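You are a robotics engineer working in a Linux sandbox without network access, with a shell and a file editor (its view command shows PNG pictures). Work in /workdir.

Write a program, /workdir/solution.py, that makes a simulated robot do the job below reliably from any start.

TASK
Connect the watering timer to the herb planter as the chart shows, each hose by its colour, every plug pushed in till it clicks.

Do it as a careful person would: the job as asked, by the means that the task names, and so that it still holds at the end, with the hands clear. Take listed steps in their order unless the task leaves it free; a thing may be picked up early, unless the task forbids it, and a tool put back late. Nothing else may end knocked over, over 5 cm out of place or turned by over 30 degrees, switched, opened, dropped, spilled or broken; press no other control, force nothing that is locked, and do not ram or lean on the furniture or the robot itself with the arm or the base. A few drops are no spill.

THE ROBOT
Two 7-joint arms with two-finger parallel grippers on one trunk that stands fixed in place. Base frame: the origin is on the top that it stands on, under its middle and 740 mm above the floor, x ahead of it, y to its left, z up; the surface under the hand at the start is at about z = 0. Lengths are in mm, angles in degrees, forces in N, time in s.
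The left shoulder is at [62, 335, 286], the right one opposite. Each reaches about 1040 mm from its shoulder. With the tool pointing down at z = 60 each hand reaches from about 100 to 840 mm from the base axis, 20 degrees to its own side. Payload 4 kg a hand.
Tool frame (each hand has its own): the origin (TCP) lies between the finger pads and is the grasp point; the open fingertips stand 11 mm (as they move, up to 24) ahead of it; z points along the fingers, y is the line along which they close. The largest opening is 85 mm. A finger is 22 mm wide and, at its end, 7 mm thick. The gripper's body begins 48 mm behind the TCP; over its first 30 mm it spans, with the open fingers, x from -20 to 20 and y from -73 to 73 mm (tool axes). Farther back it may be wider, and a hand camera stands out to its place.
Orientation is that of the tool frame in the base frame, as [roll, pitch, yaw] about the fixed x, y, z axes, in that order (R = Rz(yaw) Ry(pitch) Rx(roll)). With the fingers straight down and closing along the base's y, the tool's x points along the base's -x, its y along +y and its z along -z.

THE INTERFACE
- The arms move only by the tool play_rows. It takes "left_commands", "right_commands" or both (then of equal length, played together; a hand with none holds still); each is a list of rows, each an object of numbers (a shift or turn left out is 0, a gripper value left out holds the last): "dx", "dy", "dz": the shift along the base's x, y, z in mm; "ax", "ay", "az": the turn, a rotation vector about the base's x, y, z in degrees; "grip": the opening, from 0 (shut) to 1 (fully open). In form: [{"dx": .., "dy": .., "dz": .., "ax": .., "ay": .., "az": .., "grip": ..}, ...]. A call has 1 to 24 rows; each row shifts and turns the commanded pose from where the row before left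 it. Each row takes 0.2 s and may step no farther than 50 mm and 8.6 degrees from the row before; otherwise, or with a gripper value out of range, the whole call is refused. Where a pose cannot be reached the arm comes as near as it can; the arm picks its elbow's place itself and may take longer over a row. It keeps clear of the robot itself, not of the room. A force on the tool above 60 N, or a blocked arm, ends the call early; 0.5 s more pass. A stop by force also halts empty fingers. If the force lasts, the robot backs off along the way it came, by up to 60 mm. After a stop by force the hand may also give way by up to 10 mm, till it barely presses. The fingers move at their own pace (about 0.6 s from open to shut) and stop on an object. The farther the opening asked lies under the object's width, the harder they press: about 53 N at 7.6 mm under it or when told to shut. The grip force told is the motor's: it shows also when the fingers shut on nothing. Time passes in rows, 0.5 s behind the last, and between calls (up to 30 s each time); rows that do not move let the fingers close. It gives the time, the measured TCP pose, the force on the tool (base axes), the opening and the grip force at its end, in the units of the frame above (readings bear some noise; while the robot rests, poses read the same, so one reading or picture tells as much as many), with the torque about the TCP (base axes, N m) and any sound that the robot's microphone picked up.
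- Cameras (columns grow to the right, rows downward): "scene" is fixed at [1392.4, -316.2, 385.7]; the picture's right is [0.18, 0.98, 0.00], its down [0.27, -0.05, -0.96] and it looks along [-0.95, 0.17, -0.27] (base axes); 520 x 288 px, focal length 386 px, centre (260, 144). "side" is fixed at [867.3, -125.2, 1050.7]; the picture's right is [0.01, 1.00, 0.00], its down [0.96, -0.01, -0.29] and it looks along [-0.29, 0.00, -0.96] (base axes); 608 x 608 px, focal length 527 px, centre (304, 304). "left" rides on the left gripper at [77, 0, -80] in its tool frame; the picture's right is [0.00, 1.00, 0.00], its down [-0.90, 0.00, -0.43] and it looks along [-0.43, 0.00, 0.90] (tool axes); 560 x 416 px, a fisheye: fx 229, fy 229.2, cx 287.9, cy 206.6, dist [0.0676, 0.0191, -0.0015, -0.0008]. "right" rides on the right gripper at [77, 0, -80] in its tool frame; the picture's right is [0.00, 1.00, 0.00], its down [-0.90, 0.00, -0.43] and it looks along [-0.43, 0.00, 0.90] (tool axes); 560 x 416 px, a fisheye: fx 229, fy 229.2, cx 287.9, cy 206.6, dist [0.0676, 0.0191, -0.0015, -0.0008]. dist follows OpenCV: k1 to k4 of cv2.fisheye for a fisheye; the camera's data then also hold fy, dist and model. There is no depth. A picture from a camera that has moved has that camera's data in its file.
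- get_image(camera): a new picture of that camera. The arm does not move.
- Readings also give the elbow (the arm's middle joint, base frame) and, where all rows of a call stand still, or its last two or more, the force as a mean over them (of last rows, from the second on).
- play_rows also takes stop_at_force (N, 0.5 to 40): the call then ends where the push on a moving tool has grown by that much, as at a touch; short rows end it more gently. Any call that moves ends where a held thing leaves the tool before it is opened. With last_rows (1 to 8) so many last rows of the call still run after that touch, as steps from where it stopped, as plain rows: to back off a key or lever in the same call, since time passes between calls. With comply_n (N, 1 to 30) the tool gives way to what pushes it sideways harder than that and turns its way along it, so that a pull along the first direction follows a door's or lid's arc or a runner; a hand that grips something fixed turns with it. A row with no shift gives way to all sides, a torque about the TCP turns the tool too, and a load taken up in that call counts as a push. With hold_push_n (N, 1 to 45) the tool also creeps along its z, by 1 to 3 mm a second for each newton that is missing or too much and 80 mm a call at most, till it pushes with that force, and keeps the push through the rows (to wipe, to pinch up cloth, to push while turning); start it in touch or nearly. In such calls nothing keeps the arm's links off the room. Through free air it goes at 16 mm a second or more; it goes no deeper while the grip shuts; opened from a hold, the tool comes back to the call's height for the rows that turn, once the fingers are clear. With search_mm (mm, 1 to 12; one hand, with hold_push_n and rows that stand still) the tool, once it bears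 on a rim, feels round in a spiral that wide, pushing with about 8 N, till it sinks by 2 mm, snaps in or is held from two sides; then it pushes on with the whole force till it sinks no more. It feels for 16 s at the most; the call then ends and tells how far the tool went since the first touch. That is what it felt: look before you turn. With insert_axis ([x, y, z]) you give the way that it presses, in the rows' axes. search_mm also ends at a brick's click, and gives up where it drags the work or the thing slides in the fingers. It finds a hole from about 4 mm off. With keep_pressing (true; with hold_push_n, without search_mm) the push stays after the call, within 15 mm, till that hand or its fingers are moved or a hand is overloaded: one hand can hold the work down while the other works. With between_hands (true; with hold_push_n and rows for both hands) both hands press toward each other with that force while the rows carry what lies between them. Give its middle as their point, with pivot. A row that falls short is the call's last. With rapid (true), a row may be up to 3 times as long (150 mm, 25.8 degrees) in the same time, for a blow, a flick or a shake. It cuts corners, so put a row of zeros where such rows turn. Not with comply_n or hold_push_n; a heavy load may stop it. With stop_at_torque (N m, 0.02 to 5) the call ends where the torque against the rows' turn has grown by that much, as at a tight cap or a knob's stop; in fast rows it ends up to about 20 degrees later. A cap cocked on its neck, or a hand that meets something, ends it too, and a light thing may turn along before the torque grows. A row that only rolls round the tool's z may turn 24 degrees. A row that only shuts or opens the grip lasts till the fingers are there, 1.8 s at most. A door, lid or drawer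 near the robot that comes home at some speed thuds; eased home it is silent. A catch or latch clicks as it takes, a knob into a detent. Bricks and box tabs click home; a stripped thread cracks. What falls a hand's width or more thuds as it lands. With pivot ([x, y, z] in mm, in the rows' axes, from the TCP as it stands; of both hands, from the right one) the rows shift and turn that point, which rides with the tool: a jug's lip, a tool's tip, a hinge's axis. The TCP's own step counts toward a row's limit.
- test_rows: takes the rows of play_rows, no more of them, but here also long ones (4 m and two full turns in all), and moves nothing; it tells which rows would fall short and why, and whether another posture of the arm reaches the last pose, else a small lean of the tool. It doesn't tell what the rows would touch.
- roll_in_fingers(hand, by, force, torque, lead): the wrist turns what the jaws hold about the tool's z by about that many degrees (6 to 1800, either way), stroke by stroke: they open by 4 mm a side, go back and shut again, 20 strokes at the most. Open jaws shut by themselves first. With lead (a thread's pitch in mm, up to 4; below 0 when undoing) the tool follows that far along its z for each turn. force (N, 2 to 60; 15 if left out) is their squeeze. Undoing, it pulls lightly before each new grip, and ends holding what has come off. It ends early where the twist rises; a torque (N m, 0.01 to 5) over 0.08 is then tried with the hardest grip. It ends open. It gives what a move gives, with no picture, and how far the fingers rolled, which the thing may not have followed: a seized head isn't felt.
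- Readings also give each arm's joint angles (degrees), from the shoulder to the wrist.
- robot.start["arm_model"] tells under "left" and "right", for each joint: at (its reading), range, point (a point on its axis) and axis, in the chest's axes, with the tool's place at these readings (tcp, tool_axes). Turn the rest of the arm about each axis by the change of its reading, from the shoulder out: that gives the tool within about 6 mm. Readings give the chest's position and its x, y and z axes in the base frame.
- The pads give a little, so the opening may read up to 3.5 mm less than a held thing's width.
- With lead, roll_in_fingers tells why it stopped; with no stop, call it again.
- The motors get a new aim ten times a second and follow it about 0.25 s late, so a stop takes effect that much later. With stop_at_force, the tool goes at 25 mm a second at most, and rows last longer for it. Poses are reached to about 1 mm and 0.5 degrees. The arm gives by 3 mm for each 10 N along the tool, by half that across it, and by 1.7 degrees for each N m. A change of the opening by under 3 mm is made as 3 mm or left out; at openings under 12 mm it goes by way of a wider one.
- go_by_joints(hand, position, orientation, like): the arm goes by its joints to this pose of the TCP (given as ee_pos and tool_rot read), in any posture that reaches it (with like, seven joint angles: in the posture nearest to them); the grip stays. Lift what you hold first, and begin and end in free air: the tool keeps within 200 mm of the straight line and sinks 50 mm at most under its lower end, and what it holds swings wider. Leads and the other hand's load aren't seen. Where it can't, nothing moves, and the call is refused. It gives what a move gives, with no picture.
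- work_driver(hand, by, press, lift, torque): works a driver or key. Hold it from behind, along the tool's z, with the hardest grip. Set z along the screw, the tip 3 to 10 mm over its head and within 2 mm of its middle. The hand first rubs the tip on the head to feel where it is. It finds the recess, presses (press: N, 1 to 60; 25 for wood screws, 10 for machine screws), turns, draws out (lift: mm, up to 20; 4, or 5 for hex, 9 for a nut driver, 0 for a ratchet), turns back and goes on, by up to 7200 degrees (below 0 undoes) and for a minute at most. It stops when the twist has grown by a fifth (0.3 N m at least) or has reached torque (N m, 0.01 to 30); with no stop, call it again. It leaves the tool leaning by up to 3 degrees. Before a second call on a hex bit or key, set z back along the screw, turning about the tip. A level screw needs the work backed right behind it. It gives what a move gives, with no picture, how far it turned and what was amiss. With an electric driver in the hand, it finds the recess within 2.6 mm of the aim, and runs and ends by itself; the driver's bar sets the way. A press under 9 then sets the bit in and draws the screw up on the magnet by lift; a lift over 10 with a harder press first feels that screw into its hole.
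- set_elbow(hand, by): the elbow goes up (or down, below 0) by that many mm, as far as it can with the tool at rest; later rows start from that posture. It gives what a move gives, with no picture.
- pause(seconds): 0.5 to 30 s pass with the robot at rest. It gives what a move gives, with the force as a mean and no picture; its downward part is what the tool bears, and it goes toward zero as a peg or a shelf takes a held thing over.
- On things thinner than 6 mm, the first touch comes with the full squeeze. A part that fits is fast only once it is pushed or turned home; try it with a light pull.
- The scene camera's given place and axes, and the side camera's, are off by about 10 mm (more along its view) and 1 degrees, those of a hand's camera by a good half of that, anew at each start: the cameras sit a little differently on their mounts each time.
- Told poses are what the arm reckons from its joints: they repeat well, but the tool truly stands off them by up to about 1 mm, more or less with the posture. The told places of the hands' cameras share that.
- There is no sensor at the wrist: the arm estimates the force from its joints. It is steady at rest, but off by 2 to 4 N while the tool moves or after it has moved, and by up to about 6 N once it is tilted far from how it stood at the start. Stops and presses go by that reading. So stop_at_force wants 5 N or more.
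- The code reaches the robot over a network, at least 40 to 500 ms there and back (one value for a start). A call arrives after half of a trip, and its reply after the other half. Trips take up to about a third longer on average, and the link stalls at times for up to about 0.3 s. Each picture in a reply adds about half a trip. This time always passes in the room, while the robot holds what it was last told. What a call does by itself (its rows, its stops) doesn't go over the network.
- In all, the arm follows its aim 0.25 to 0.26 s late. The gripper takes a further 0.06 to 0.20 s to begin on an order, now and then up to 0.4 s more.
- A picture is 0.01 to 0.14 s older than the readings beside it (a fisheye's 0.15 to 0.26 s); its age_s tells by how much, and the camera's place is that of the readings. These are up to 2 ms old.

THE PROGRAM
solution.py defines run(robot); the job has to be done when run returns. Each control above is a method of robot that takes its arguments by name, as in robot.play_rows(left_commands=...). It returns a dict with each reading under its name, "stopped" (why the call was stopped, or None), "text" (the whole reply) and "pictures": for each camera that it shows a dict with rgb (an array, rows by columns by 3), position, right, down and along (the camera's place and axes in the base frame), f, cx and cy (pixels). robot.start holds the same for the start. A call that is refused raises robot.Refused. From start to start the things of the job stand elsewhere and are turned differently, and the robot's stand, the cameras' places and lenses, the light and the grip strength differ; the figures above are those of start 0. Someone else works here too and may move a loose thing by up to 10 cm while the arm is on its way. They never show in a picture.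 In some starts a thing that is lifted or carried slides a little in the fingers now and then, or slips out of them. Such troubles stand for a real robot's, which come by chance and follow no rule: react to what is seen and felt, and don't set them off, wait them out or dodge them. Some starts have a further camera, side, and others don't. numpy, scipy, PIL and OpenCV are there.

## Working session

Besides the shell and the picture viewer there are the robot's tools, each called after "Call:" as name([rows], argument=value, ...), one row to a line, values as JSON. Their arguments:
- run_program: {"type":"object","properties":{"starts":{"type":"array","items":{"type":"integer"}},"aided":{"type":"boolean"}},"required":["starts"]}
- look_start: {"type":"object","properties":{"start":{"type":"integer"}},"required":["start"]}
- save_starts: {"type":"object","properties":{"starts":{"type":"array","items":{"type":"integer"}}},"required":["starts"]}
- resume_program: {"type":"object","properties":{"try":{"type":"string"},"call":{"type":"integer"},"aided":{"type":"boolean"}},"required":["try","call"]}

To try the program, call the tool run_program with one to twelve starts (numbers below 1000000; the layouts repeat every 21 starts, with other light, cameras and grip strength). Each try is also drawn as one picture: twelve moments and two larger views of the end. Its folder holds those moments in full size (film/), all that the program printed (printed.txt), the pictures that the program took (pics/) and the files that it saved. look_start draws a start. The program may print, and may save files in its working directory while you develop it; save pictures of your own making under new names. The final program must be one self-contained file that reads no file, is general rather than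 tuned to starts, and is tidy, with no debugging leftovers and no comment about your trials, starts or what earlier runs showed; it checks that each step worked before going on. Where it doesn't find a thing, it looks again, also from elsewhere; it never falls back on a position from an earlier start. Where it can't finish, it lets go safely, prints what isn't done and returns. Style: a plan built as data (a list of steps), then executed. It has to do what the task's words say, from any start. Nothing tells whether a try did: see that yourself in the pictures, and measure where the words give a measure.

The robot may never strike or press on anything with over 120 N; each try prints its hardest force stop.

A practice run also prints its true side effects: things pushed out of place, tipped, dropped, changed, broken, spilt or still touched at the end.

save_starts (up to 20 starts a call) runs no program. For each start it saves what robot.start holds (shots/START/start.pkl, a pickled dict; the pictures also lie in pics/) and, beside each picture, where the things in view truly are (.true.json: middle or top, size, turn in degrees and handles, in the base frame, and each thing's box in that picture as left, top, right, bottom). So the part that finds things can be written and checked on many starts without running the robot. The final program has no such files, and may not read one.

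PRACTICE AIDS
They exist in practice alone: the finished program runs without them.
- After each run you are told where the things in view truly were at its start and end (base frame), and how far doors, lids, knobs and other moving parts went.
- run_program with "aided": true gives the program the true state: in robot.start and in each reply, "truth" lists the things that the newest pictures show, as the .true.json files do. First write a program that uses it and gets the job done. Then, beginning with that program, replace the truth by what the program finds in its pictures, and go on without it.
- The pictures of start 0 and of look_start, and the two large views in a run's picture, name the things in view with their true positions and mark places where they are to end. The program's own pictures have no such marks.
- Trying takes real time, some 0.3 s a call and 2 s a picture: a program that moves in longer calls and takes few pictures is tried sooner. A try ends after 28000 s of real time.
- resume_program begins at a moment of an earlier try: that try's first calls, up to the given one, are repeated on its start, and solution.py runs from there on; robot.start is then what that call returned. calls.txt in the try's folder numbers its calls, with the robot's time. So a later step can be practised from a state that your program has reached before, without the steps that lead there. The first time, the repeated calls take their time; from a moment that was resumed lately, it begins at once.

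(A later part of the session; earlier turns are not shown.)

```bash
cd /workdir/dev; ls -la . parts; wc -l parts/*; cat mk.sh; cat parts/p0_head.py parts/p1_robot.py
```

```text
.:
total 4028
drwxr-xr-x 3 agent agent    4096 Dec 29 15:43 .
drwxr-xr-x 8 agent agent    4096 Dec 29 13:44 ..
-rw-r--r-- 1 agent agent 1462144 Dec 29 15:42 a.png
-rw-r--r-- 1 agent agent  802647 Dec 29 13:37 b.png
-rw-r--r-- 1 agent agent    3050 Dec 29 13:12 ba.py
-rw-r--r-- 1 agent agent    3131 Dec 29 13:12 base.py
-rw-r--r-- 1 agent agent 1713506 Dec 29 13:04 c.png
-rw-r--r-- 1 agent agent     577 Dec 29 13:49 calls.py
-rw-r--r-- 1 agent agent    1528 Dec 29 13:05 cam.py
-rw-r--r-- 1 agent agent    1500 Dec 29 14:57 debug.py
-rw-r--r-- 1 agent agent    1097 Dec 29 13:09 kin.py
-rwxr-xr-x 1 agent agent     109 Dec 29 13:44 mk.sh
-rw-r--r-- 1 agent agent     835 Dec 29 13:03 mont.py
-rw-r--r-- 1 agent agent    1504 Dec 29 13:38 off.py
drwxr-xr-x 2 agent agent    4096 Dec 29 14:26 parts
-rw-r--r-- 1 agent agent     826 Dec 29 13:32 t1.py
-rw-r--r-- 1 agent agent     927 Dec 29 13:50 t10.py
-rw-r--r-- 1 agent agent     938 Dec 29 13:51 t11.py
-rw-r--r-- 1 agent agent     325 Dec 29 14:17 t12.py
-rw-r--r-- 1 agent agent     688 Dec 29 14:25 t13.py
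-rw-r--r-- 1 agent agent     321 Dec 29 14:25 t14.py
-rw-r--r-- 1 agent agent     609 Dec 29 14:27 t15.py
-rw-r--r-- 1 agent agent     384 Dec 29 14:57 t16.py
-rw-r--r-- 1 agent agent    1049 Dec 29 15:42 t17.py
-rw-r--r-- 1 agent agent     182 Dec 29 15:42 t18.py
-rw-r--r-- 1 agent agent    1169 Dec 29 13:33 t2.py
-rw-r--r-- 1 agent agent     121 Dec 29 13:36 t3.py
-rw-r--r-- 1 agent agent    1520 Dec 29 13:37 t4.py
-rw-r--r-- 1 agent agent     426 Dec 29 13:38 t5.py
-rw-r--r-- 1 agent agent     583 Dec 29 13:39 t6.py
-rw-r--r-- 1 agent agent    1447 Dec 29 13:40 t7.py
-rw-r--r-- 1 agent agent    1234 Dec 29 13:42 t8.py
-rw-r--r-- 1 agent agent     499 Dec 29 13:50 t9.py
-rw-r--r-- 1 agent agent     580 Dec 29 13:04 tab.py
-rw-r--r-- 1 agent agent    1277 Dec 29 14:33 x_job.py
-rw-r--r-- 1 agent agent     834 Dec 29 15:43 x_note.py
-rw-r--r-- 1 agent agent    1313 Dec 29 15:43 x_push.py
-rw-r--r-- 1 agent agent    1288 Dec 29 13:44 x_survey.py

parts:
total 76
drwxr-xr-x 2 agent agent  4096 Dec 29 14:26 .
drwxr-xr-x 3 agent agent  4096 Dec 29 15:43 ..
-rw-r--r-- 1 agent agent  1683 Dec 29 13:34 p0_head.py
-rw-r--r-- 1 agent agent  8294 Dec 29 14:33 p1_robot.py
-rw-r--r-- 1 agent agent  7798 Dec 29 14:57 p2_boxes.py
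-rw-r--r-- 1 agent agent  4425 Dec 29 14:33 p3_chart.py
-rw-r--r-- 1 agent agent  7833 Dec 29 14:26 p4_plugs.py
-rw-r--r-- 1 agent agent  5825 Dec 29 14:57 p5_hands.py
-rw-r--r-- 1 agent agent 17561 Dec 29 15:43 p6_job.py
   58 parts/p0_head.py
  170 parts/p1_robot.py
  165 parts/p2_boxes.py
   79 parts/p3_chart.py
  152 parts/p4_plugs.py
  137 parts/p5_hands.py
  364 parts/p6_job.py
 1125 total
#!/bin/sh
cd /workdir/dev; cat parts/p*.py $1 debug.py > ../solution.py; python -m py_compile ../solution.py
"""Connect the watering timer to the herb planter as the chart shows.

The hands find the two boxes and their sockets, read the chart, and build a plan with one step
for each plug. A step finds its plug, takes it, pushes it in till it clicks and checks its seat.
Lengths are in mm, angles in degrees, forces in N.
"""
from dataclasses import dataclass, field
from itertools import permutations, product

import cv2
import numpy as np
from scipy.optimize import least_squares
from scipy.spatial.transform import Rotation

UP = np.array([0.0, 0.0, 1.0])


class Trouble(Exception):
    """A step did not work; the message says why."""


# ---------------------------------------------------------------- geometry

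def heading(yaw):
    return np.array([np.cos(np.radians(yaw)), np.sin(np.radians(yaw)), 0.0])


def yaw_of(vector):
    return float(np.degrees(np.arctan2(vector[1], vector[0])))


def wrap(angle):
    return (angle + 180.0) % 360.0 - 180.0


def unit(vector):
    return vector / np.linalg.norm(vector, axis=-1, keepdims=True)


def turn(rotation_vector):
    return Rotation.from_rotvec(rotation_vector, degrees=True).as_matrix()


def turn_between(start, end):
    return Rotation.from_matrix(end @ start.T).as_rotvec(degrees=True)


def tool_frame(yaw, tilt=0.0, roll=0.0):
    """Tool axes for a plug that points along yaw, with the camera behind the plug.

    tilt swings the fingers forward from straight down; roll turns the tool about the plug.
    """
    ahead, t = heading(yaw), np.radians(tilt)
    z = np.sin(t) * ahead - np.cos(t) * UP
    x = -np.cos(t) * ahead - np.sin(t) * UP
    return turn(ahead * roll) @ np.column_stack([x, np.cross(z, x), z])


# ---------------------------------------------------------------- cameras and arms

CAMERA_PLACE = np.array([77.0, 0.0, -80.2])
CAMERA_AXES = np.array([[0.0, 1.0, 0.0], [-0.9031, 0.0, -0.4295], [-0.4295, 0.0, 0.9031]])

# A tint's hue, how far the hue may stray, and the saturation at which it counts half.
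TINTS = {"red": (-1, 15, 0.40), "yellow": (49, 14, 0.40), "blue": (222, 20, 0.42)}


def ramp(value, zero, one):
    return np.clip((value - zero) / (one - zero), 0.0, 1.0)


class View:
    """A picture of a hand's fisheye camera, with the tool pose that it was taken at."""

    def __init__(self, picture, arm):
        rgb = np.asarray(picture["rgb"], np.float32)
        pale = rgb.min(axis=-1)
        low, high = np.percentile(pale[pale > 0.15 * pale.mean()], [65, 88])
        self.rgb = rgb / np.median(rgb[(pale >= low) & (pale <= high)], axis=0)
        self.hsv, self.tints = cv2.cvtColor(self.rgb, cv2.COLOR_RGB2HSV), {}
        self.focal = np.array([picture["f"], picture.get("fy", picture["f"])])
        self.centre = np.array([picture["cx"], picture["cy"]])
        self.lens = np.array(picture.get("dist", np.zeros(4)))
        self.arm, self.tcp, self.tool, self.gap = arm, arm.position, arm.frame, arm.gap

    def camera(self, mount=None):
        """The camera's place and axes; mount is its shift and turn off its nominal seat."""
        mount = self.arm.mount if mount is None else mount
        axes = CAMERA_AXES @ self.tool.T
        return self.tcp + self.tool @ CAMERA_PLACE + mount[:3] @ axes, turn(mount[3:]).T @ axes

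    @property
    def place(self):
        return self.camera()[0]

    def stretch(self, angle):
        return np.polyval(np.r_[self.lens[::-1], 1.0], angle ** 2)

    def project(self, points, mount=None):
        place, axes = self.camera(mount)
        local = (np.asarray(points, float) - place) @ axes.T
        radius = np.maximum(np.hypot(local[..., 0], local[..., 1]), 1e-9)
        angle = np.minimum(np.arctan2(radius, local[..., 2]), 1.7)
        scale = angle * self.stretch(angle) / radius
        return self.centre + self.focal * local[..., :2] * scale[..., None]

    def rays(self, pixels):
        flat = (np.asarray(pixels, float) - self.centre) / self.focal
        bent = np.maximum(np.linalg.norm(flat, axis=-1), 1e-9)
        angle = bent
        for _ in range(15):
            angle = bent / self.stretch(angle)
        local = np.concatenate([flat * (np.sin(angle) / bent)[..., None], np.cos(angle)[..., None]], -1)
        return local @ self.camera()[1]

    def on_level(self, pixels, height):
        """Where the rays through these pixels meet a level plane."""
        rays, place = self.rays(pixels), self.place
        return place + rays * ((height - place[2]) / np.minimum(rays[..., 2], -1e-3))[..., None]

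    def tint(self, name):
        """How clearly each pixel shows this tint, from 0 to 1."""
        if name not in self.tints:
            hue, stray, half = TINTS[name]
            off = np.abs(wrap(self.hsv[..., 0] - hue))
            self.tints[name] = (ramp(off, 1.2 * stray, 0.8 * stray) * ramp(self.hsv[..., 1], 0.6 * half, 1.4 * half)
                                * ramp(self.hsv[..., 2], 0.12, 0.22)).astype(np.float32)
        return self.tints[name]

    def sample(self, points, image=None):
        """The image's values at a two-dimensional array of points."""
        pixels = self.project(points).astype(np.float32)
        return cv2.remap(self.rgb if image is None else image, pixels[..., 0], pixels[..., 1], cv2.INTER_LINEAR)


FULL_GAP = 85.0
UPPER_ARM, FOREARM, HAND_LENGTH = 421.0, 314.0, 305.0
WRIST_REACH = (270.0, 712.0)
# The upper arm leans no farther than this, to stay above what stands beside the shoulder.
LEAN = np.radians(62.0)
# Shoulder, rest place, joint angles of the working posture, and the middle of the wrist's turn.
ARMS = {"left": ((62.0, 335.0, 286.0), (340.0, 150.0, 390.0), (25, 10, 0, 80, 0, 90, -60), -240.0),
        "right": ((62.0, -335.0, 286.0), (560.0, -320.0, 390.0), (10, 30, 0, 50, 0, 100, 50), -175.0)}


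class Arm:
    """One arm with its gripper and camera, and its latest readings."""

    def __init__(self, robot, name):
        self.robot, self.name = robot, name
        self.shoulder, self.rest, self.posture, self.middle_yaw = map(np.array, ARMS[name])
        self.mount, self.clicked = np.zeros(6), False
        self.read(robot.start)

    def read(self, reply):
        self.position = np.array(reply[self.name + "_ee_pos"], float)
        self.frame = Rotation.from_euler("xyz", reply[self.name + "_tool_rot"], degrees=True).as_matrix()
        self.force = np.array(reply.get(self.name + "_mean force", reply[self.name + "_wrist_force"]), float)
        self.gap = reply[self.name + "_finger_gap"]
        self.stopped = reply.get("stopped")
        self.listen(reply)

    def listen(self, reply):
        self.clicked |= any(word in str(reply.get("heard")) for word in ("snap", "click"))

    def wrist_turn(self, frame):
        """How far the wrist is from the middle of its range with the tool like this."""
        return wrap(yaw_of(frame[:, 1]) - 90.0 - self.middle_yaw)

    def nearest(self, position, frame):
        """The position, drawn level toward or away from the shoulder till it is in reach."""
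        wrist = position - HAND_LENGTH * frame[:, 2] - self.shoulder
        span = np.hypot(wrist[0], wrist[1])
        least, most = np.sqrt(np.maximum(np.square(WRIST_REACH) - wrist[2] ** 2, 0.0))
        drop = min(wrist[2] - UPPER_ARM * np.cos(LEAN), 0.0)
        allowed = np.clip(span, least, min(most, UPPER_ARM * np.sin(LEAN) + np.sqrt(max(FOREARM ** 2 - drop ** 2, 0.0))))
        return position + wrist * [1, 1, 0] * (allowed / span - 1)

    def reaches(self, position, frame):
        return np.linalg.norm(self.nearest(position, frame) - position) < 0.1 and abs(self.wrist_turn(frame)) < 170

    def rows(self, shift, rotation=np.zeros(3), step=40.0, gap=None):
        count = int(np.ceil(max(np.linalg.norm(shift) / step, np.linalg.norm(rotation) / 8.0, 1.0)))
        row = dict(zip(("dx", "dy", "dz", "ax", "ay", "az"), map(float, np.r_[shift, rotation] / count)))
        if gap is not None:
            row["grip"] = gap / FULL_GAP
        return [row] * count

    def play(self, rows, **options):
        for first in range(0, len(rows), 24):
            self.read(self.robot.play_rows(**{self.name + "_commands": rows[first:first + 24]}, **options))
            if self.stopped and "stop_at_force" not in options:
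                raise Trouble(f"the {self.name} arm was {self.stopped}")
            if self.stopped:
                break

    def move(self, position, frame=None, step=40.0, gap=None, **options):
        """Go straight to a pose, the way round that the wrist allows, and come to rest there."""
        frame = self.frame if frame is None else frame
        swing = self.wrist_turn(frame) - self.wrist_turn(self.frame)
        poses = [(self.position, self.frame), (position, frame)]
        if abs(swing) > 100:
            halfway = tool_frame(self.middle_yaw + self.wrist_turn(self.frame) + swing / 2)
            poses.insert(1, (self.nearest((self.position + position) / 2, halfway), halfway))
        rows = [row for (a, start), (b, end) in zip(poses, poses[1:])
                for row in self.rows(b - a, turn_between(start, end), step, gap)]
        self.play(rows + [{}] * 2, **options)

    def take_posture(self, frame):
        """Rise, and go by the joints to the rest place with the elbow high."""
        self.move(self.nearest(np.r_[self.position[:2], self.rest[2]], self.frame))
        orientation = Rotation.from_matrix(frame).as_euler("xyz", degrees=True)
        self.read(self.robot.go_by_joints(hand=self.name, position=self.rest.tolist(),
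                                          orientation=orientation.tolist(), like=self.posture.tolist()))

    def look(self):
        reply = self.robot.get_image(camera=self.name)
        self.listen(reply)
        return View(reply["pictures"][self.name], self)

    def set_gap(self, gap):
        self.play([{"grip": gap / FULL_GAP}, {}, {}])

    def look_from(self, position, frame, gap=None):
        self.move(self.nearest(position, frame), frame, gap=gap)
        return self.look()
```

```bash
cd /workdir/dev; cat parts/p6_job.py; cat x_job.py x_note.py x_push.py debug.py
```

```text
# ---------------------------------------------------------------- the steps

SEATED = 16.5
SAFE_HEIGHT, CARRY_HEIGHT = 150.0, 92.0
TRIES = 9


@dataclass
class Step:
    """One end of a hose into one socket."""
    colour: str
    box: Box
    socket: int
    arm: Arm
    done: bool = False
    trouble: str = "it was not tried"

    @property
    def mouth(self):
        return self.box.socket(self.socket)

    def pose(self, hold, out, up=0.0):
        """The tool's pose with the held plug's tip this far out from the socket and above it."""
        frame = tool_frame(yaw_of(-self.box.outward), hold.slant)
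        return self.mouth + out * self.box.outward + up * UP - frame @ hold.tip, frame

    def __str__(self):
        return f"the {self.colour} hose into the {('left', 'middle', 'right')[self.socket]} socket of the {self.box.name}"


def crossing(sights):
    """The point nearest to the rays from each view through its point."""
    across = [np.eye(3) - np.outer(*[unit(point - view.place)] * 2) for view, point in sights]
    return np.linalg.solve(sum(across), sum(part @ view.place for part, (view, _) in zip(across, sights)))


def settled(plug):
    """The plug, put exactly flat on the table if it was measured to lie about so."""
    if abs(plug.centre[2] - PLUG_RADIUS) < 3.0 and abs(plug.pitch) < 6:
        return Plug(plug.colour, np.r_[plug.centre[:2], PLUG_RADIUS], plug.yaw, 0.0, plug.misfit)
    return plug


class Push:
    """Pushes a held plug into its socket; the arm is soft, so it is steered by the readings."""

    def __init__(self, step, hold):
        self.arm, self.mouth, self.outward, self.across = step.arm, step.mouth, step.box.outward, step.box.across
        self.hold, self.frame = hold, step.pose(hold, 0)[1]
        self.aim, self.rest = self.mouth, self.arm.force

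    @property
    def miss(self):
        """How deep the pin is in the socket, and the way from the pin to the aim across it."""
        miss = self.aim - self.arm.position - self.arm.frame @ self.hold.tip
        return miss @ self.outward, miss - (miss @ self.outward) * self.outward

    @property
    def load(self):
        """The force against the push, and the force across it."""
        force = self.arm.force - self.rest
        return force @ self.outward, force - (force @ self.outward) * self.outward

    def nudge(self, shift, lean=0.0, rock=None):
        """Shift the pin and set the tool square again; then rock it to and fro about the pin."""
        def rows(shift, rotation):
            shift = shift - np.cross(np.radians(rotation), self.arm.frame @ self.hold.point(20))
            return self.arm.rows(shift / 2, rotation / 2) * 2

        motion = rows(shift, turn_between(self.arm.frame, self.frame) + lean * self.across)
        for share in () if rock is None else (1, -1, -1, 1):
            motion += rows(np.zeros(3), share * rock)
        self.arm.play(motion)

    def unload(self):
        for _ in range(6):
            push, sideways = self.load
            if np.hypot(push, np.linalg.norm(sideways)) < 5:
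                break
            self.nudge(0.5 * push * self.outward + 0.12 * sideways, -0.06 * push)

    def enter(self, aim):
        """Try to get the pin into the hole at this aim."""
        self.aim = aim
        for _ in range(4):
            depth, aside = self.miss
            if abs(depth + 3) < 1.5 and np.linalg.norm(aside) < 0.4:
                break
            self.nudge(aside + (depth + 3) * self.outward)
        self.rest = self.arm.force
        for _ in range(10):
            depth, aside = self.miss
            self.note()
            if depth > 3:
                return True
            if self.load[0] > 12:
                break
            self.nudge(0.7 * aside - 3 * self.outward)
        self.unload()
        return False

    def press(self):
        """Push ever harder, with no force across the pin, and rock it so that it can't jam."""
        for count in range(26):
            push, sideways = self.load
            self.note()
            if self.arm.clicked or self.miss[0] > 20:
                break
            rock = (2.5 * self.across, 1.5 * UP)[count % 3 == 2] if push > 11 else None
            ahead = 2.5 if push < 37 else 0.0
            self.nudge(0.12 * sideways - ahead * self.outward, 0.11 * ahead, rock)
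        self.unload()

    def note(self):
        (depth, aside), (push, sideways), skew, across = self.miss, self.load, turn_between(self.arm.frame, self.frame), self.across
        note("push", "d %.1f u %.1f z %.1f | pitch %.1f yaw %.1f roll %.1f | Fn %.1f Fu %.1f Fz %.1f" % (
            depth, aside @ across, aside[2], skew @ across, skew[2], skew @ self.outward, push, sideways @ across, sideways[2]))

    def home(self):
        """Whether the plug clicked."""
        self.arm.clicked = False
        if any(self.enter(self.mouth + right * self.across + up * UP)
               for right, up in ((0, -0.4), (0, -2.7), (0, 2.2), (2.2, 0), (-2.2, 0))):
            try:
                self.press()
            except Trouble:
                pass
        return self.arm.clicked


class Job:
    def __init__(self, robot):
        self.left, self.right = Arm(robot, "left"), Arm(robot, "right")
        self.timer, self.planter = Box("timer", 60.0, (198, 100, 100)), Box("planter", 110.0, (362, 130, 190))
        self.boxes, self.plan = [self.timer, self.planter], []

    def along(self, box):
        """The way along the face that leads away from the other box."""
        other = self.planter if box is self.timer else self.timer
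        return -np.sign(box.local(other.middle)[0]) * box.across

    def rise(self, arm):
        if arm.position[2] < SAFE_HEIGHT - 5:
            arm.move(np.r_[arm.position[:2], SAFE_HEIGHT])

    def park(self, arm):
        if np.linalg.norm(arm.position - arm.rest) > 10:
            self.rise(arm)
            arm.move(arm.rest, tool_frame(-135, 10))

    def make_way_for(self, arm):
        self.park(self.left if arm is self.right else self.right)
        self.rise(arm)

    def is_loose(self, step, view, plug):
        """Whether a plug seen in this view is free, and is the end meant for the step's box."""
        ray = unit(plug.centre - view.place)
        seats = [other.mouth + SEATED * other.box.outward for other in self.plan
                 if other.done and other.colour == step.colour]
        if any(np.linalg.norm(np.cross(seat - view.place, ray)) < 22 for seat in seats):
            return False
        own_half = (plug.centre - (self.timer.middle + self.planter.middle) / 2) @ self.along(step.box) > 0
        return -70 < step.box.local(plug.centre)[1] < 420 and (own_half or bool(seats))

    def find_plug(self, step):
        """Look along the table for the step's plug, and measure it from two sides."""
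        arm, box, along = step.arm, step.box, self.along(step.box)
        frame = tool_frame(yaw_of(along), 10)
        for aside, out in ((90, 120), (-70, 130), (60, 250), (220, 90), (-120, 260), (-230, 130)):
            view = arm.look_from(box.point(0, out, 230) + aside * along, frame, gap=28)
            spotted = [plug for plug in spot_plugs(view, step.colour, self.boxes) if self.is_loose(step, view, plug)]
            for rough in spotted[:2]:
                across, out, _ = box.local(rough.centre)
                views = [arm.look_from(box.point(across, place, SAFE_HEIGHT) - 10 * along, frame)
                         for place in (max(out, 20) + 70, max(out - 60, 35))]
                sights = [(view, rough.centre)]
                for near in views:
                    again = [plug.centre for plug in spot_plugs(near, step.colour, self.boxes)
                             if np.linalg.norm(plug.centre - rough.centre) < 45]
                    sights += [(near, centre) for centre in again[:1]]
                if len(sights) == 3:
                    rough.centre = crossing(sights)
                plug = fit_plug(views, rough)
                note("fit", plug, box.local(plug.centre))
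                if plug.misfit < 0.25:
                    return plug, views
        raise Trouble("its plug was not found")

    def suits_socket(self, step, hold):
        """Whether a plug that is held like this can be pushed in."""
        return (hold.firm and 5 < hold.slant < 33 and clearance(*step.pose(hold, -15), self.boxes) > 1
                and all(step.arm.reaches(*step.pose(hold, *place)) for place in ((30, 28), (10, 0), (-15, 0))))

    def choose_grasp(self, step, plug, views):
        """The best grasp in reach that is clear of the boxes and the other hoses, or None."""
        best = None
        for grasp in sorted(grasps(plug, step.box), key=lambda grasp: grasp.cost):
            if best and grasp.cost >= best.cost:
                break
            if (all(step.arm.reaches(grasp.position + up * grasp.away, grasp.frame) for up in (0, 60))
                    and clearance(grasp.position, grasp.frame, self.boxes) > 4):
                crowd = crowding(finger_room(grasp), plug, views)
                grasp.cost += crowd / 2 + 5 * (not self.suits_socket(step, Hold.of(plug, grasp.position, grasp.frame)))
                if crowd < 4 and (not best or grasp.cost < best.cost):
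                    best = grasp
        return best

    def place_cost(self, step, place, yaw, plug, views):
        """How ill a place on the table suits the plug: near a face, the edge or a hose, or out of reach."""
        out, frame = step.box.local(place)[1], tool_frame(yaw, 15)
        room = np.array([place * [1, 1, 0] + along * heading(yaw) + aside * heading(yaw + 90) + 3 * UP
                         for along, aside in product(range(-20, 21, 8), range(-24, 25, 3))])
        return (max(85 - out, 0, out - 175) / 8 + min(crowding(room, plug, views), 24) / 6
                + 4 * (not step.arm.reaches(np.r_[place[:2], 26] - 15 * frame[:, 0], frame)))

    def sweep_clear(self, step, plug, views):
        """Slide a plug that can't be gripped to where it can; from a face it is first rolled out."""
        arm = step.arm
        options = [sweep for sweep in sweeps(plug, step.box, self.boxes) if sweep.length > 10
                   and all(arm.reaches(sweep.start + shift, sweep.frame) for shift in (0, sweep.length * sweep.way, 60 * UP))]
        if not options:
            raise Trouble("there is no room for the hand at its plug")
        sweep = min(options, key=lambda option: option.cost + self.place_cost(step, option.goal, plug.yaw, plug, views))
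        note("SWEEP", step.box.local(sweep.start), step.box.local(sweep.goal), sweep.cost)
        self.rise(arm)
        arm.move(arm.nearest(np.r_[sweep.start[:2], SAFE_HEIGHT], sweep.frame), sweep.frame, gap=13)
        for _ in range(5):
            arm.move(sweep.start + 20 * UP, sweep.frame)
            arm.move(sweep.start, sweep.frame, step=4, stop_at_force=6)
            note("landed", arm.position - sweep.start, arm.force)
            if arm.position[2] < sweep.start[2] + 3.5:
                arm.move(sweep.start + sweep.length * sweep.way, sweep.frame, step=5, stop_at_force=18)
                break
            arm.move(arm.position - 1.5 * UP)
            arm.move(arm.position + 24 * sweep.way - 5.5 * UP, step=4, stop_at_force=20)
            arm.move(np.r_[arm.position[:2], sweep.start[2] + 20])
        arm.move(arm.position + 30 * UP - 3 * sweep.way, step=12)

    def look_closely(self, step, plug, views, grasp):
        """Hover over the plug as for the grasp, and measure it once more."""
        arm = step.arm
        arm.move(arm.nearest(np.r_[grasp.position[:2], SAFE_HEIGHT], grasp.frame), grasp.frame, gap=grasp.gap)
        views = views + [arm.look_from(grasp.position + 45 * grasp.away, grasp.frame)]
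        plug = fit_plug(views, plug)
        note("refit", plug)
        if plug.misfit > 0.25:
            raise Trouble("its plug is no longer where it was seen")
        return settled(plug), views

    def take(self, arm, plug, grasp):
        """Grip the plug and return how it sits in the fingers."""
        note("grasp", grasp)
        arm.move(grasp.position + 24 * grasp.away, grasp.frame, gap=grasp.gap)
        arm.move(grasp.position, grasp.frame, step=6, stop_at_force=10)
        if np.linalg.norm(arm.position - grasp.position) > 3.0:
            raise Trouble("a finger came down on something beside its plug")
        arm.set_gap(0)
        note("gap", arm.gap, arm.position - grasp.position, arm.force)
        if arm.gap < 2.0:
            raise Trouble("the fingers shut on nothing")
        return Hold.of(plug, arm.position, arm.frame)

    def lift(self, step):
        """Lift what is held and bring it away from the face, where the hand is free to turn."""
        arm = step.arm
        back = 10 * unit(arm.frame[:, 0] * [1, 1, 0])
        arm.move(np.r_[arm.position[:2], max(CARRY_HEIGHT, arm.position[2] + 15)] + back, step=15)
        across, out, height = step.box.local(arm.position)
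        if out < 60:
            arm.move(step.box.point(across, 70, height), step=20)

    def lay_down(self, step, hold, plug, views):
        """Lay the held plug on a free part of the table, to take it anew."""
        arm, box, along = step.arm, step.box, self.along(step.box)
        yaw = yaw_of(along) + np.clip(wrap(plug.yaw - yaw_of(along)), -40, 40)
        frame = tool_frame(yaw, np.clip(hold.slant, 0, 35))
        places = [(box.point(box.local(plug.centre)[0], out, 0) - back * along, abs(out - 120) / 60 + back / 70)
                  for out, back in product(range(85, 180, 15), (0, 35, 70, 110))]
        place = min(places, key=lambda entry: entry[1] + self.place_cost(step, entry[0], yaw, plug, views))[0]
        note("LAY", box.local(place), yaw)
        under = [frame @ point for point in (hold.tip, hold.point(15, -PLUG_RADIUS), [11, 0, FINGERTIP], [-11, 0, FINGERTIP])]
        position = place - (frame @ hold.point(0)) * [1, 1, 0] + (2.0 - min(point[2] for point in under)) * UP
        if arm.position[2] < CARRY_HEIGHT - 5:
            self.lift(step)
        arm.move(arm.nearest(np.r_[position[:2], CARRY_HEIGHT], frame), frame, step=25)
        arm.move(arm.nearest(position + 22 * UP, frame), frame, step=15)
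        arm.move(arm.nearest(position, frame), frame, step=5, stop_at_force=7)

    def let_go(self, arm):
        arm.set_gap(28)
        if arm.position[2] < SAFE_HEIGHT - 35:
            arm.move(arm.position + 30 * UP + 5 * unit(arm.frame[:, 0] * [1, 1, 0]), step=12)
        self.rise(arm)

    def insert(self, step, hold):
        """Carry the gripped plug to its socket, see that it has not slid, and push it in."""
        arm = step.arm
        if not (14.0 < arm.gap < 18.5 and self.suits_socket(step, hold)):
            raise Trouble("its plug could only be taken in a grip that does not suit the socket")
        TAG[0] = "shut"
        before = marks_seen(arm.look(), hold)
        self.lift(step)
        arm.move(*step.pose(hold, 30, 28), step=25)
        arm.move(*step.pose(hold, 10), step=12)
        TAG[0] = "front"
        view = arm.look()
        after = marks_seen(view, hold)
        TAG[0] = ""
        m = marks_of(view, hold); note("hold", hold, None if before is None else before - m, None if after is None else after - m, arm.gap, held_truth(arm))
        if before is None or after is None:
            raise Trouble("its plug is not seen between the fingers")
        if not Push(step, hold).home():
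            arm.move(*step.pose(hold, 15), step=4)
            raise Trouble("the plug did not click")

    def connect(self, step):
        """One try at a step; if the plug can't go in yet, it is left where the next try finds it better."""
        self.make_way_for(step.arm)
        plug, views = self.find_plug(step)
        plug = settled(plug)
        grasp = self.choose_grasp(step, plug, views)
        if grasp:
            plug, views = self.look_closely(step, plug, views, grasp)
            grasp = self.choose_grasp(step, plug, views)
        if not grasp:
            self.sweep_clear(step, plug, views)
            raise Trouble("its plug lay too close to something else")
        hold = self.take(step.arm, plug, grasp)
        try:
            self.insert(step, hold)
        except Trouble:
            if step.arm.gap > 2.0:
                self.lay_down(step, hold, plug, views)
            raise

    def work_on(self, step):
        for _ in range(TRIES):
            try:
                self.connect(step)
                step.done = True
            except Trouble as trouble:
                step.trouble = str(trouble)
                note("TROUBLE", trouble)
            self.let_go(step.arm)
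            if step.done:
                return

    def make_plan(self):
        """Find the boxes and read the chart; each box is filled from the side that faces the other."""
        for arm in (self.left, self.right):
            arm.take_posture(tool_frame(-135, 10))
        TAG[0] = "box"
        for arm, box in ((self.left, self.planter), (self.right, self.timer)):
            self.make_way_for(arm)
            survey_box(arm, box)
            note(box.middle, yaw_of(box.outward), arm.mount)
        TAG[0] = "chart"
        rows = read_chart(self.right, self.timer, self.planter)
        TAG[0] = ""
        for column, (arm, box) in enumerate(((self.right, self.timer), (self.left, self.planter)), start=1):
            steps = [Step(row[0], box, row[column], arm) for row in rows]
            self.plan += sorted(steps, key=lambda step: step.mouth @ self.along(box))


def note(*a):
    def f(x):
        if isinstance(x,Plug): return f'{x.colour} {x.centre} y{x.yaw:.1f} p{x.pitch:.1f} m{x.misfit:.2f}'
        if isinstance(x,Hold): return f'(x{x.x:.1f} z{x.z:.1f} s{x.slant:.1f} mid{x.point(7.5)[[0,2]]})'
        if isinstance(x,Grasp): return f'tilt {np.degrees(np.arcsin(-x.frame[2,0])):.0f} roll {np.degrees(np.arccos(x.away[2])):.0f} gap {x.gap} z {x.position[2]:.1f} cost {x.cost:.1f}'
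        if isinstance(x,(float,np.floating)): return '%.2f'%x
        return str(x)
    print(f'[{CALLS[-1][0] if CALLS else 0}]',*map(f,a))
def held_truth(arm):
    T=[t for t in (arm.robot.truth or []) if t['name'].endswith('plug')]
    if not T: return ''
    t=min(T,key=lambda t:np.linalg.norm(t['centre']-arm.position))
    return 'true',(t['centre']-arm.position)@arm.frame,t.get('tilt'),t.get('yaw')
def run(robot):
    j=Job(robot); j.make_plan()
    for s in j.plan:
        note('STEP',s); j.work_on(s)
    TAG[0]='seat'
    for arm,box in ((j.left,j.planter),(j.right,j.timer)):
        j.make_way_for(arm)
        for s in j.plan:
            if s.box is box: arm.look_from(s.mouth*[1,1,0]+75*box.outward+SAFE_HEIGHT*UP-10*j.along(box),tool_frame(yaw_of(j.along(box)),10))
    j.park(j.right)
    print('RESULT',[s.done for s in j.plan])
def note(*a):
    def f(x):
        if isinstance(x,Plug): return f'{x.colour} {x.centre} y{x.yaw:.1f} p{x.pitch:.1f} m{x.misfit:.2f}'
        if isinstance(x,Hold): return f'(x{x.x:.1f} z{x.z:.1f} s{x.slant:.1f} mid{x.point(7.5)[[0,2]]})'
        if isinstance(x,Grasp): return f'tilt {np.degrees(np.arcsin(-x.frame[2,0])):.0f} roll {np.degrees(np.arccos(x.away[2])):.0f} gap {x.gap} z {x.position[2]:.1f} cost {x.cost:.1f}'
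        if isinstance(x,(float,np.floating)): return '%.2f'%x
        return str(x)
    print(f'[{CALLS[-1][0] if CALLS else 0}]',*map(f,a))
def held_truth(arm):
    T=[t for t in (arm.robot.truth or []) if t['name'].endswith('plug')]
    if not T: return ''
    t=min(T,key=lambda t:np.linalg.norm(t['centre']-arm.position))
    return 'true',(t['centre']-arm.position)@arm.frame,t.get('tilt'),t.get('yaw')
def note(*a):
    def f(x):
        if isinstance(x,Plug): return f'{x.colour} {x.centre} y{x.yaw:.1f} p{x.pitch:.1f} m{x.misfit:.2f}'
        if isinstance(x,Hold): return f'(x{x.x:.1f} z{x.z:.1f} s{x.slant:.1f} mid{x.point(7.5)[[0,2]]})'
        if isinstance(x,Grasp): return f'tilt {np.degrees(np.arcsin(-x.frame[2,0])):.0f} roll {np.degrees(np.arccos(x.away[2])):.0f} gap {x.gap} z {x.position[2]:.1f} cost {x.cost:.1f}'
        if isinstance(x,(float,np.floating)): return '%.2f'%x
        return str(x)
    print(f'[{CALLS[-1][0] if CALLS else 0}]',*map(f,a))
def held_truth(arm):
    T=[t for t in (arm.robot.truth or []) if t['name'].endswith('plug')]
    if not T: return ''
    t=min(T,key=lambda t:np.linalg.norm(t['centre']-arm.position))
    return 'true',(t['centre']-arm.position)@arm.frame,t.get('tilt'),t.get('yaw')
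def run(robot):
    j=Job(robot); a=j.right
    b=j.timer; b.outward=heading(44.8)
    b.middle=min([np.array([487.7,-374.6,45]),np.array([558.3,-304,45])],key=lambda m:np.linalg.norm(m+[-20,60,0]-a.position))
    s=min((Step('yellow',b,i,a) for i in range(3)),key=lambda s:abs((s.mouth-a.position)@b.across)); h=Hold('yellow',-2.2,20,15)
    b.middle=b.middle+(a.position-s.pose(h,10)[0]).dot(b.across)*b.across
    print('RESULT',Push(s,h).home())
    for l in CALLS[:0]: pass

# ---- development hooks (not part of the final program)
import pickle, traceback
np.set_printoptions(suppress=True, linewidth=220, precision=1)
LOG=[]; CALLS=[]; TAG=['']
class Spy:
    def __init__(s, robot): s.r=robot; s.start=robot.start; s.Refused=robot.Refused; s.truth=robot.start.get('truth'); s.n=0
    def __getattr__(s,k):
        f=getattr(s.r,k)
        def g(**a):
            s.n+=1
            r=f(**a)
            if r.get('truth') is not None and k=='get_image': s.truth=r['truth']
            if 'left_ee_pos' in r: CALLS.append((s.n,k,a,{x:y for x,y in r.items() if x not in('pictures','truth','text')}))
            if r.get('stopped'): print('   [%d] STOPPED'%s.n,r['stopped'])
            if r.get('heard'): print('   [%d] heard'%s.n,r['heard'])
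            return r
        return g
_look=Arm.look
def _spy_look(self):
    v=_look(self); v.no=self.robot.n
    LOG.append(dict(no=v.no,hand=self.name,tcp=v.tcp,tool=v.tool,gap=v.gap,mount=self.mount.copy(),tag=TAG[0],truth=self.robot.truth,
                    fn=traceback.extract_stack()[-2].name))
    return v
Arm.look=_spy_look
_run=run
def run(robot):
    import sys
    out=sys.stdout; sys.stdout=open('notes.txt','w')
    try: _run(Spy(robot))
    finally:
        sys.stdout.close(); sys.stdout=out
        for l in open('notes.txt'):
            if 'TROUBLE' in l or 'RESULT' in l: print(l.strip().replace('TROUBLE ','')[:90])
        pickle.dump(LOG,open('log.pkl','wb')); pickle.dump(CALLS,open('calls.pkl','wb'))
```

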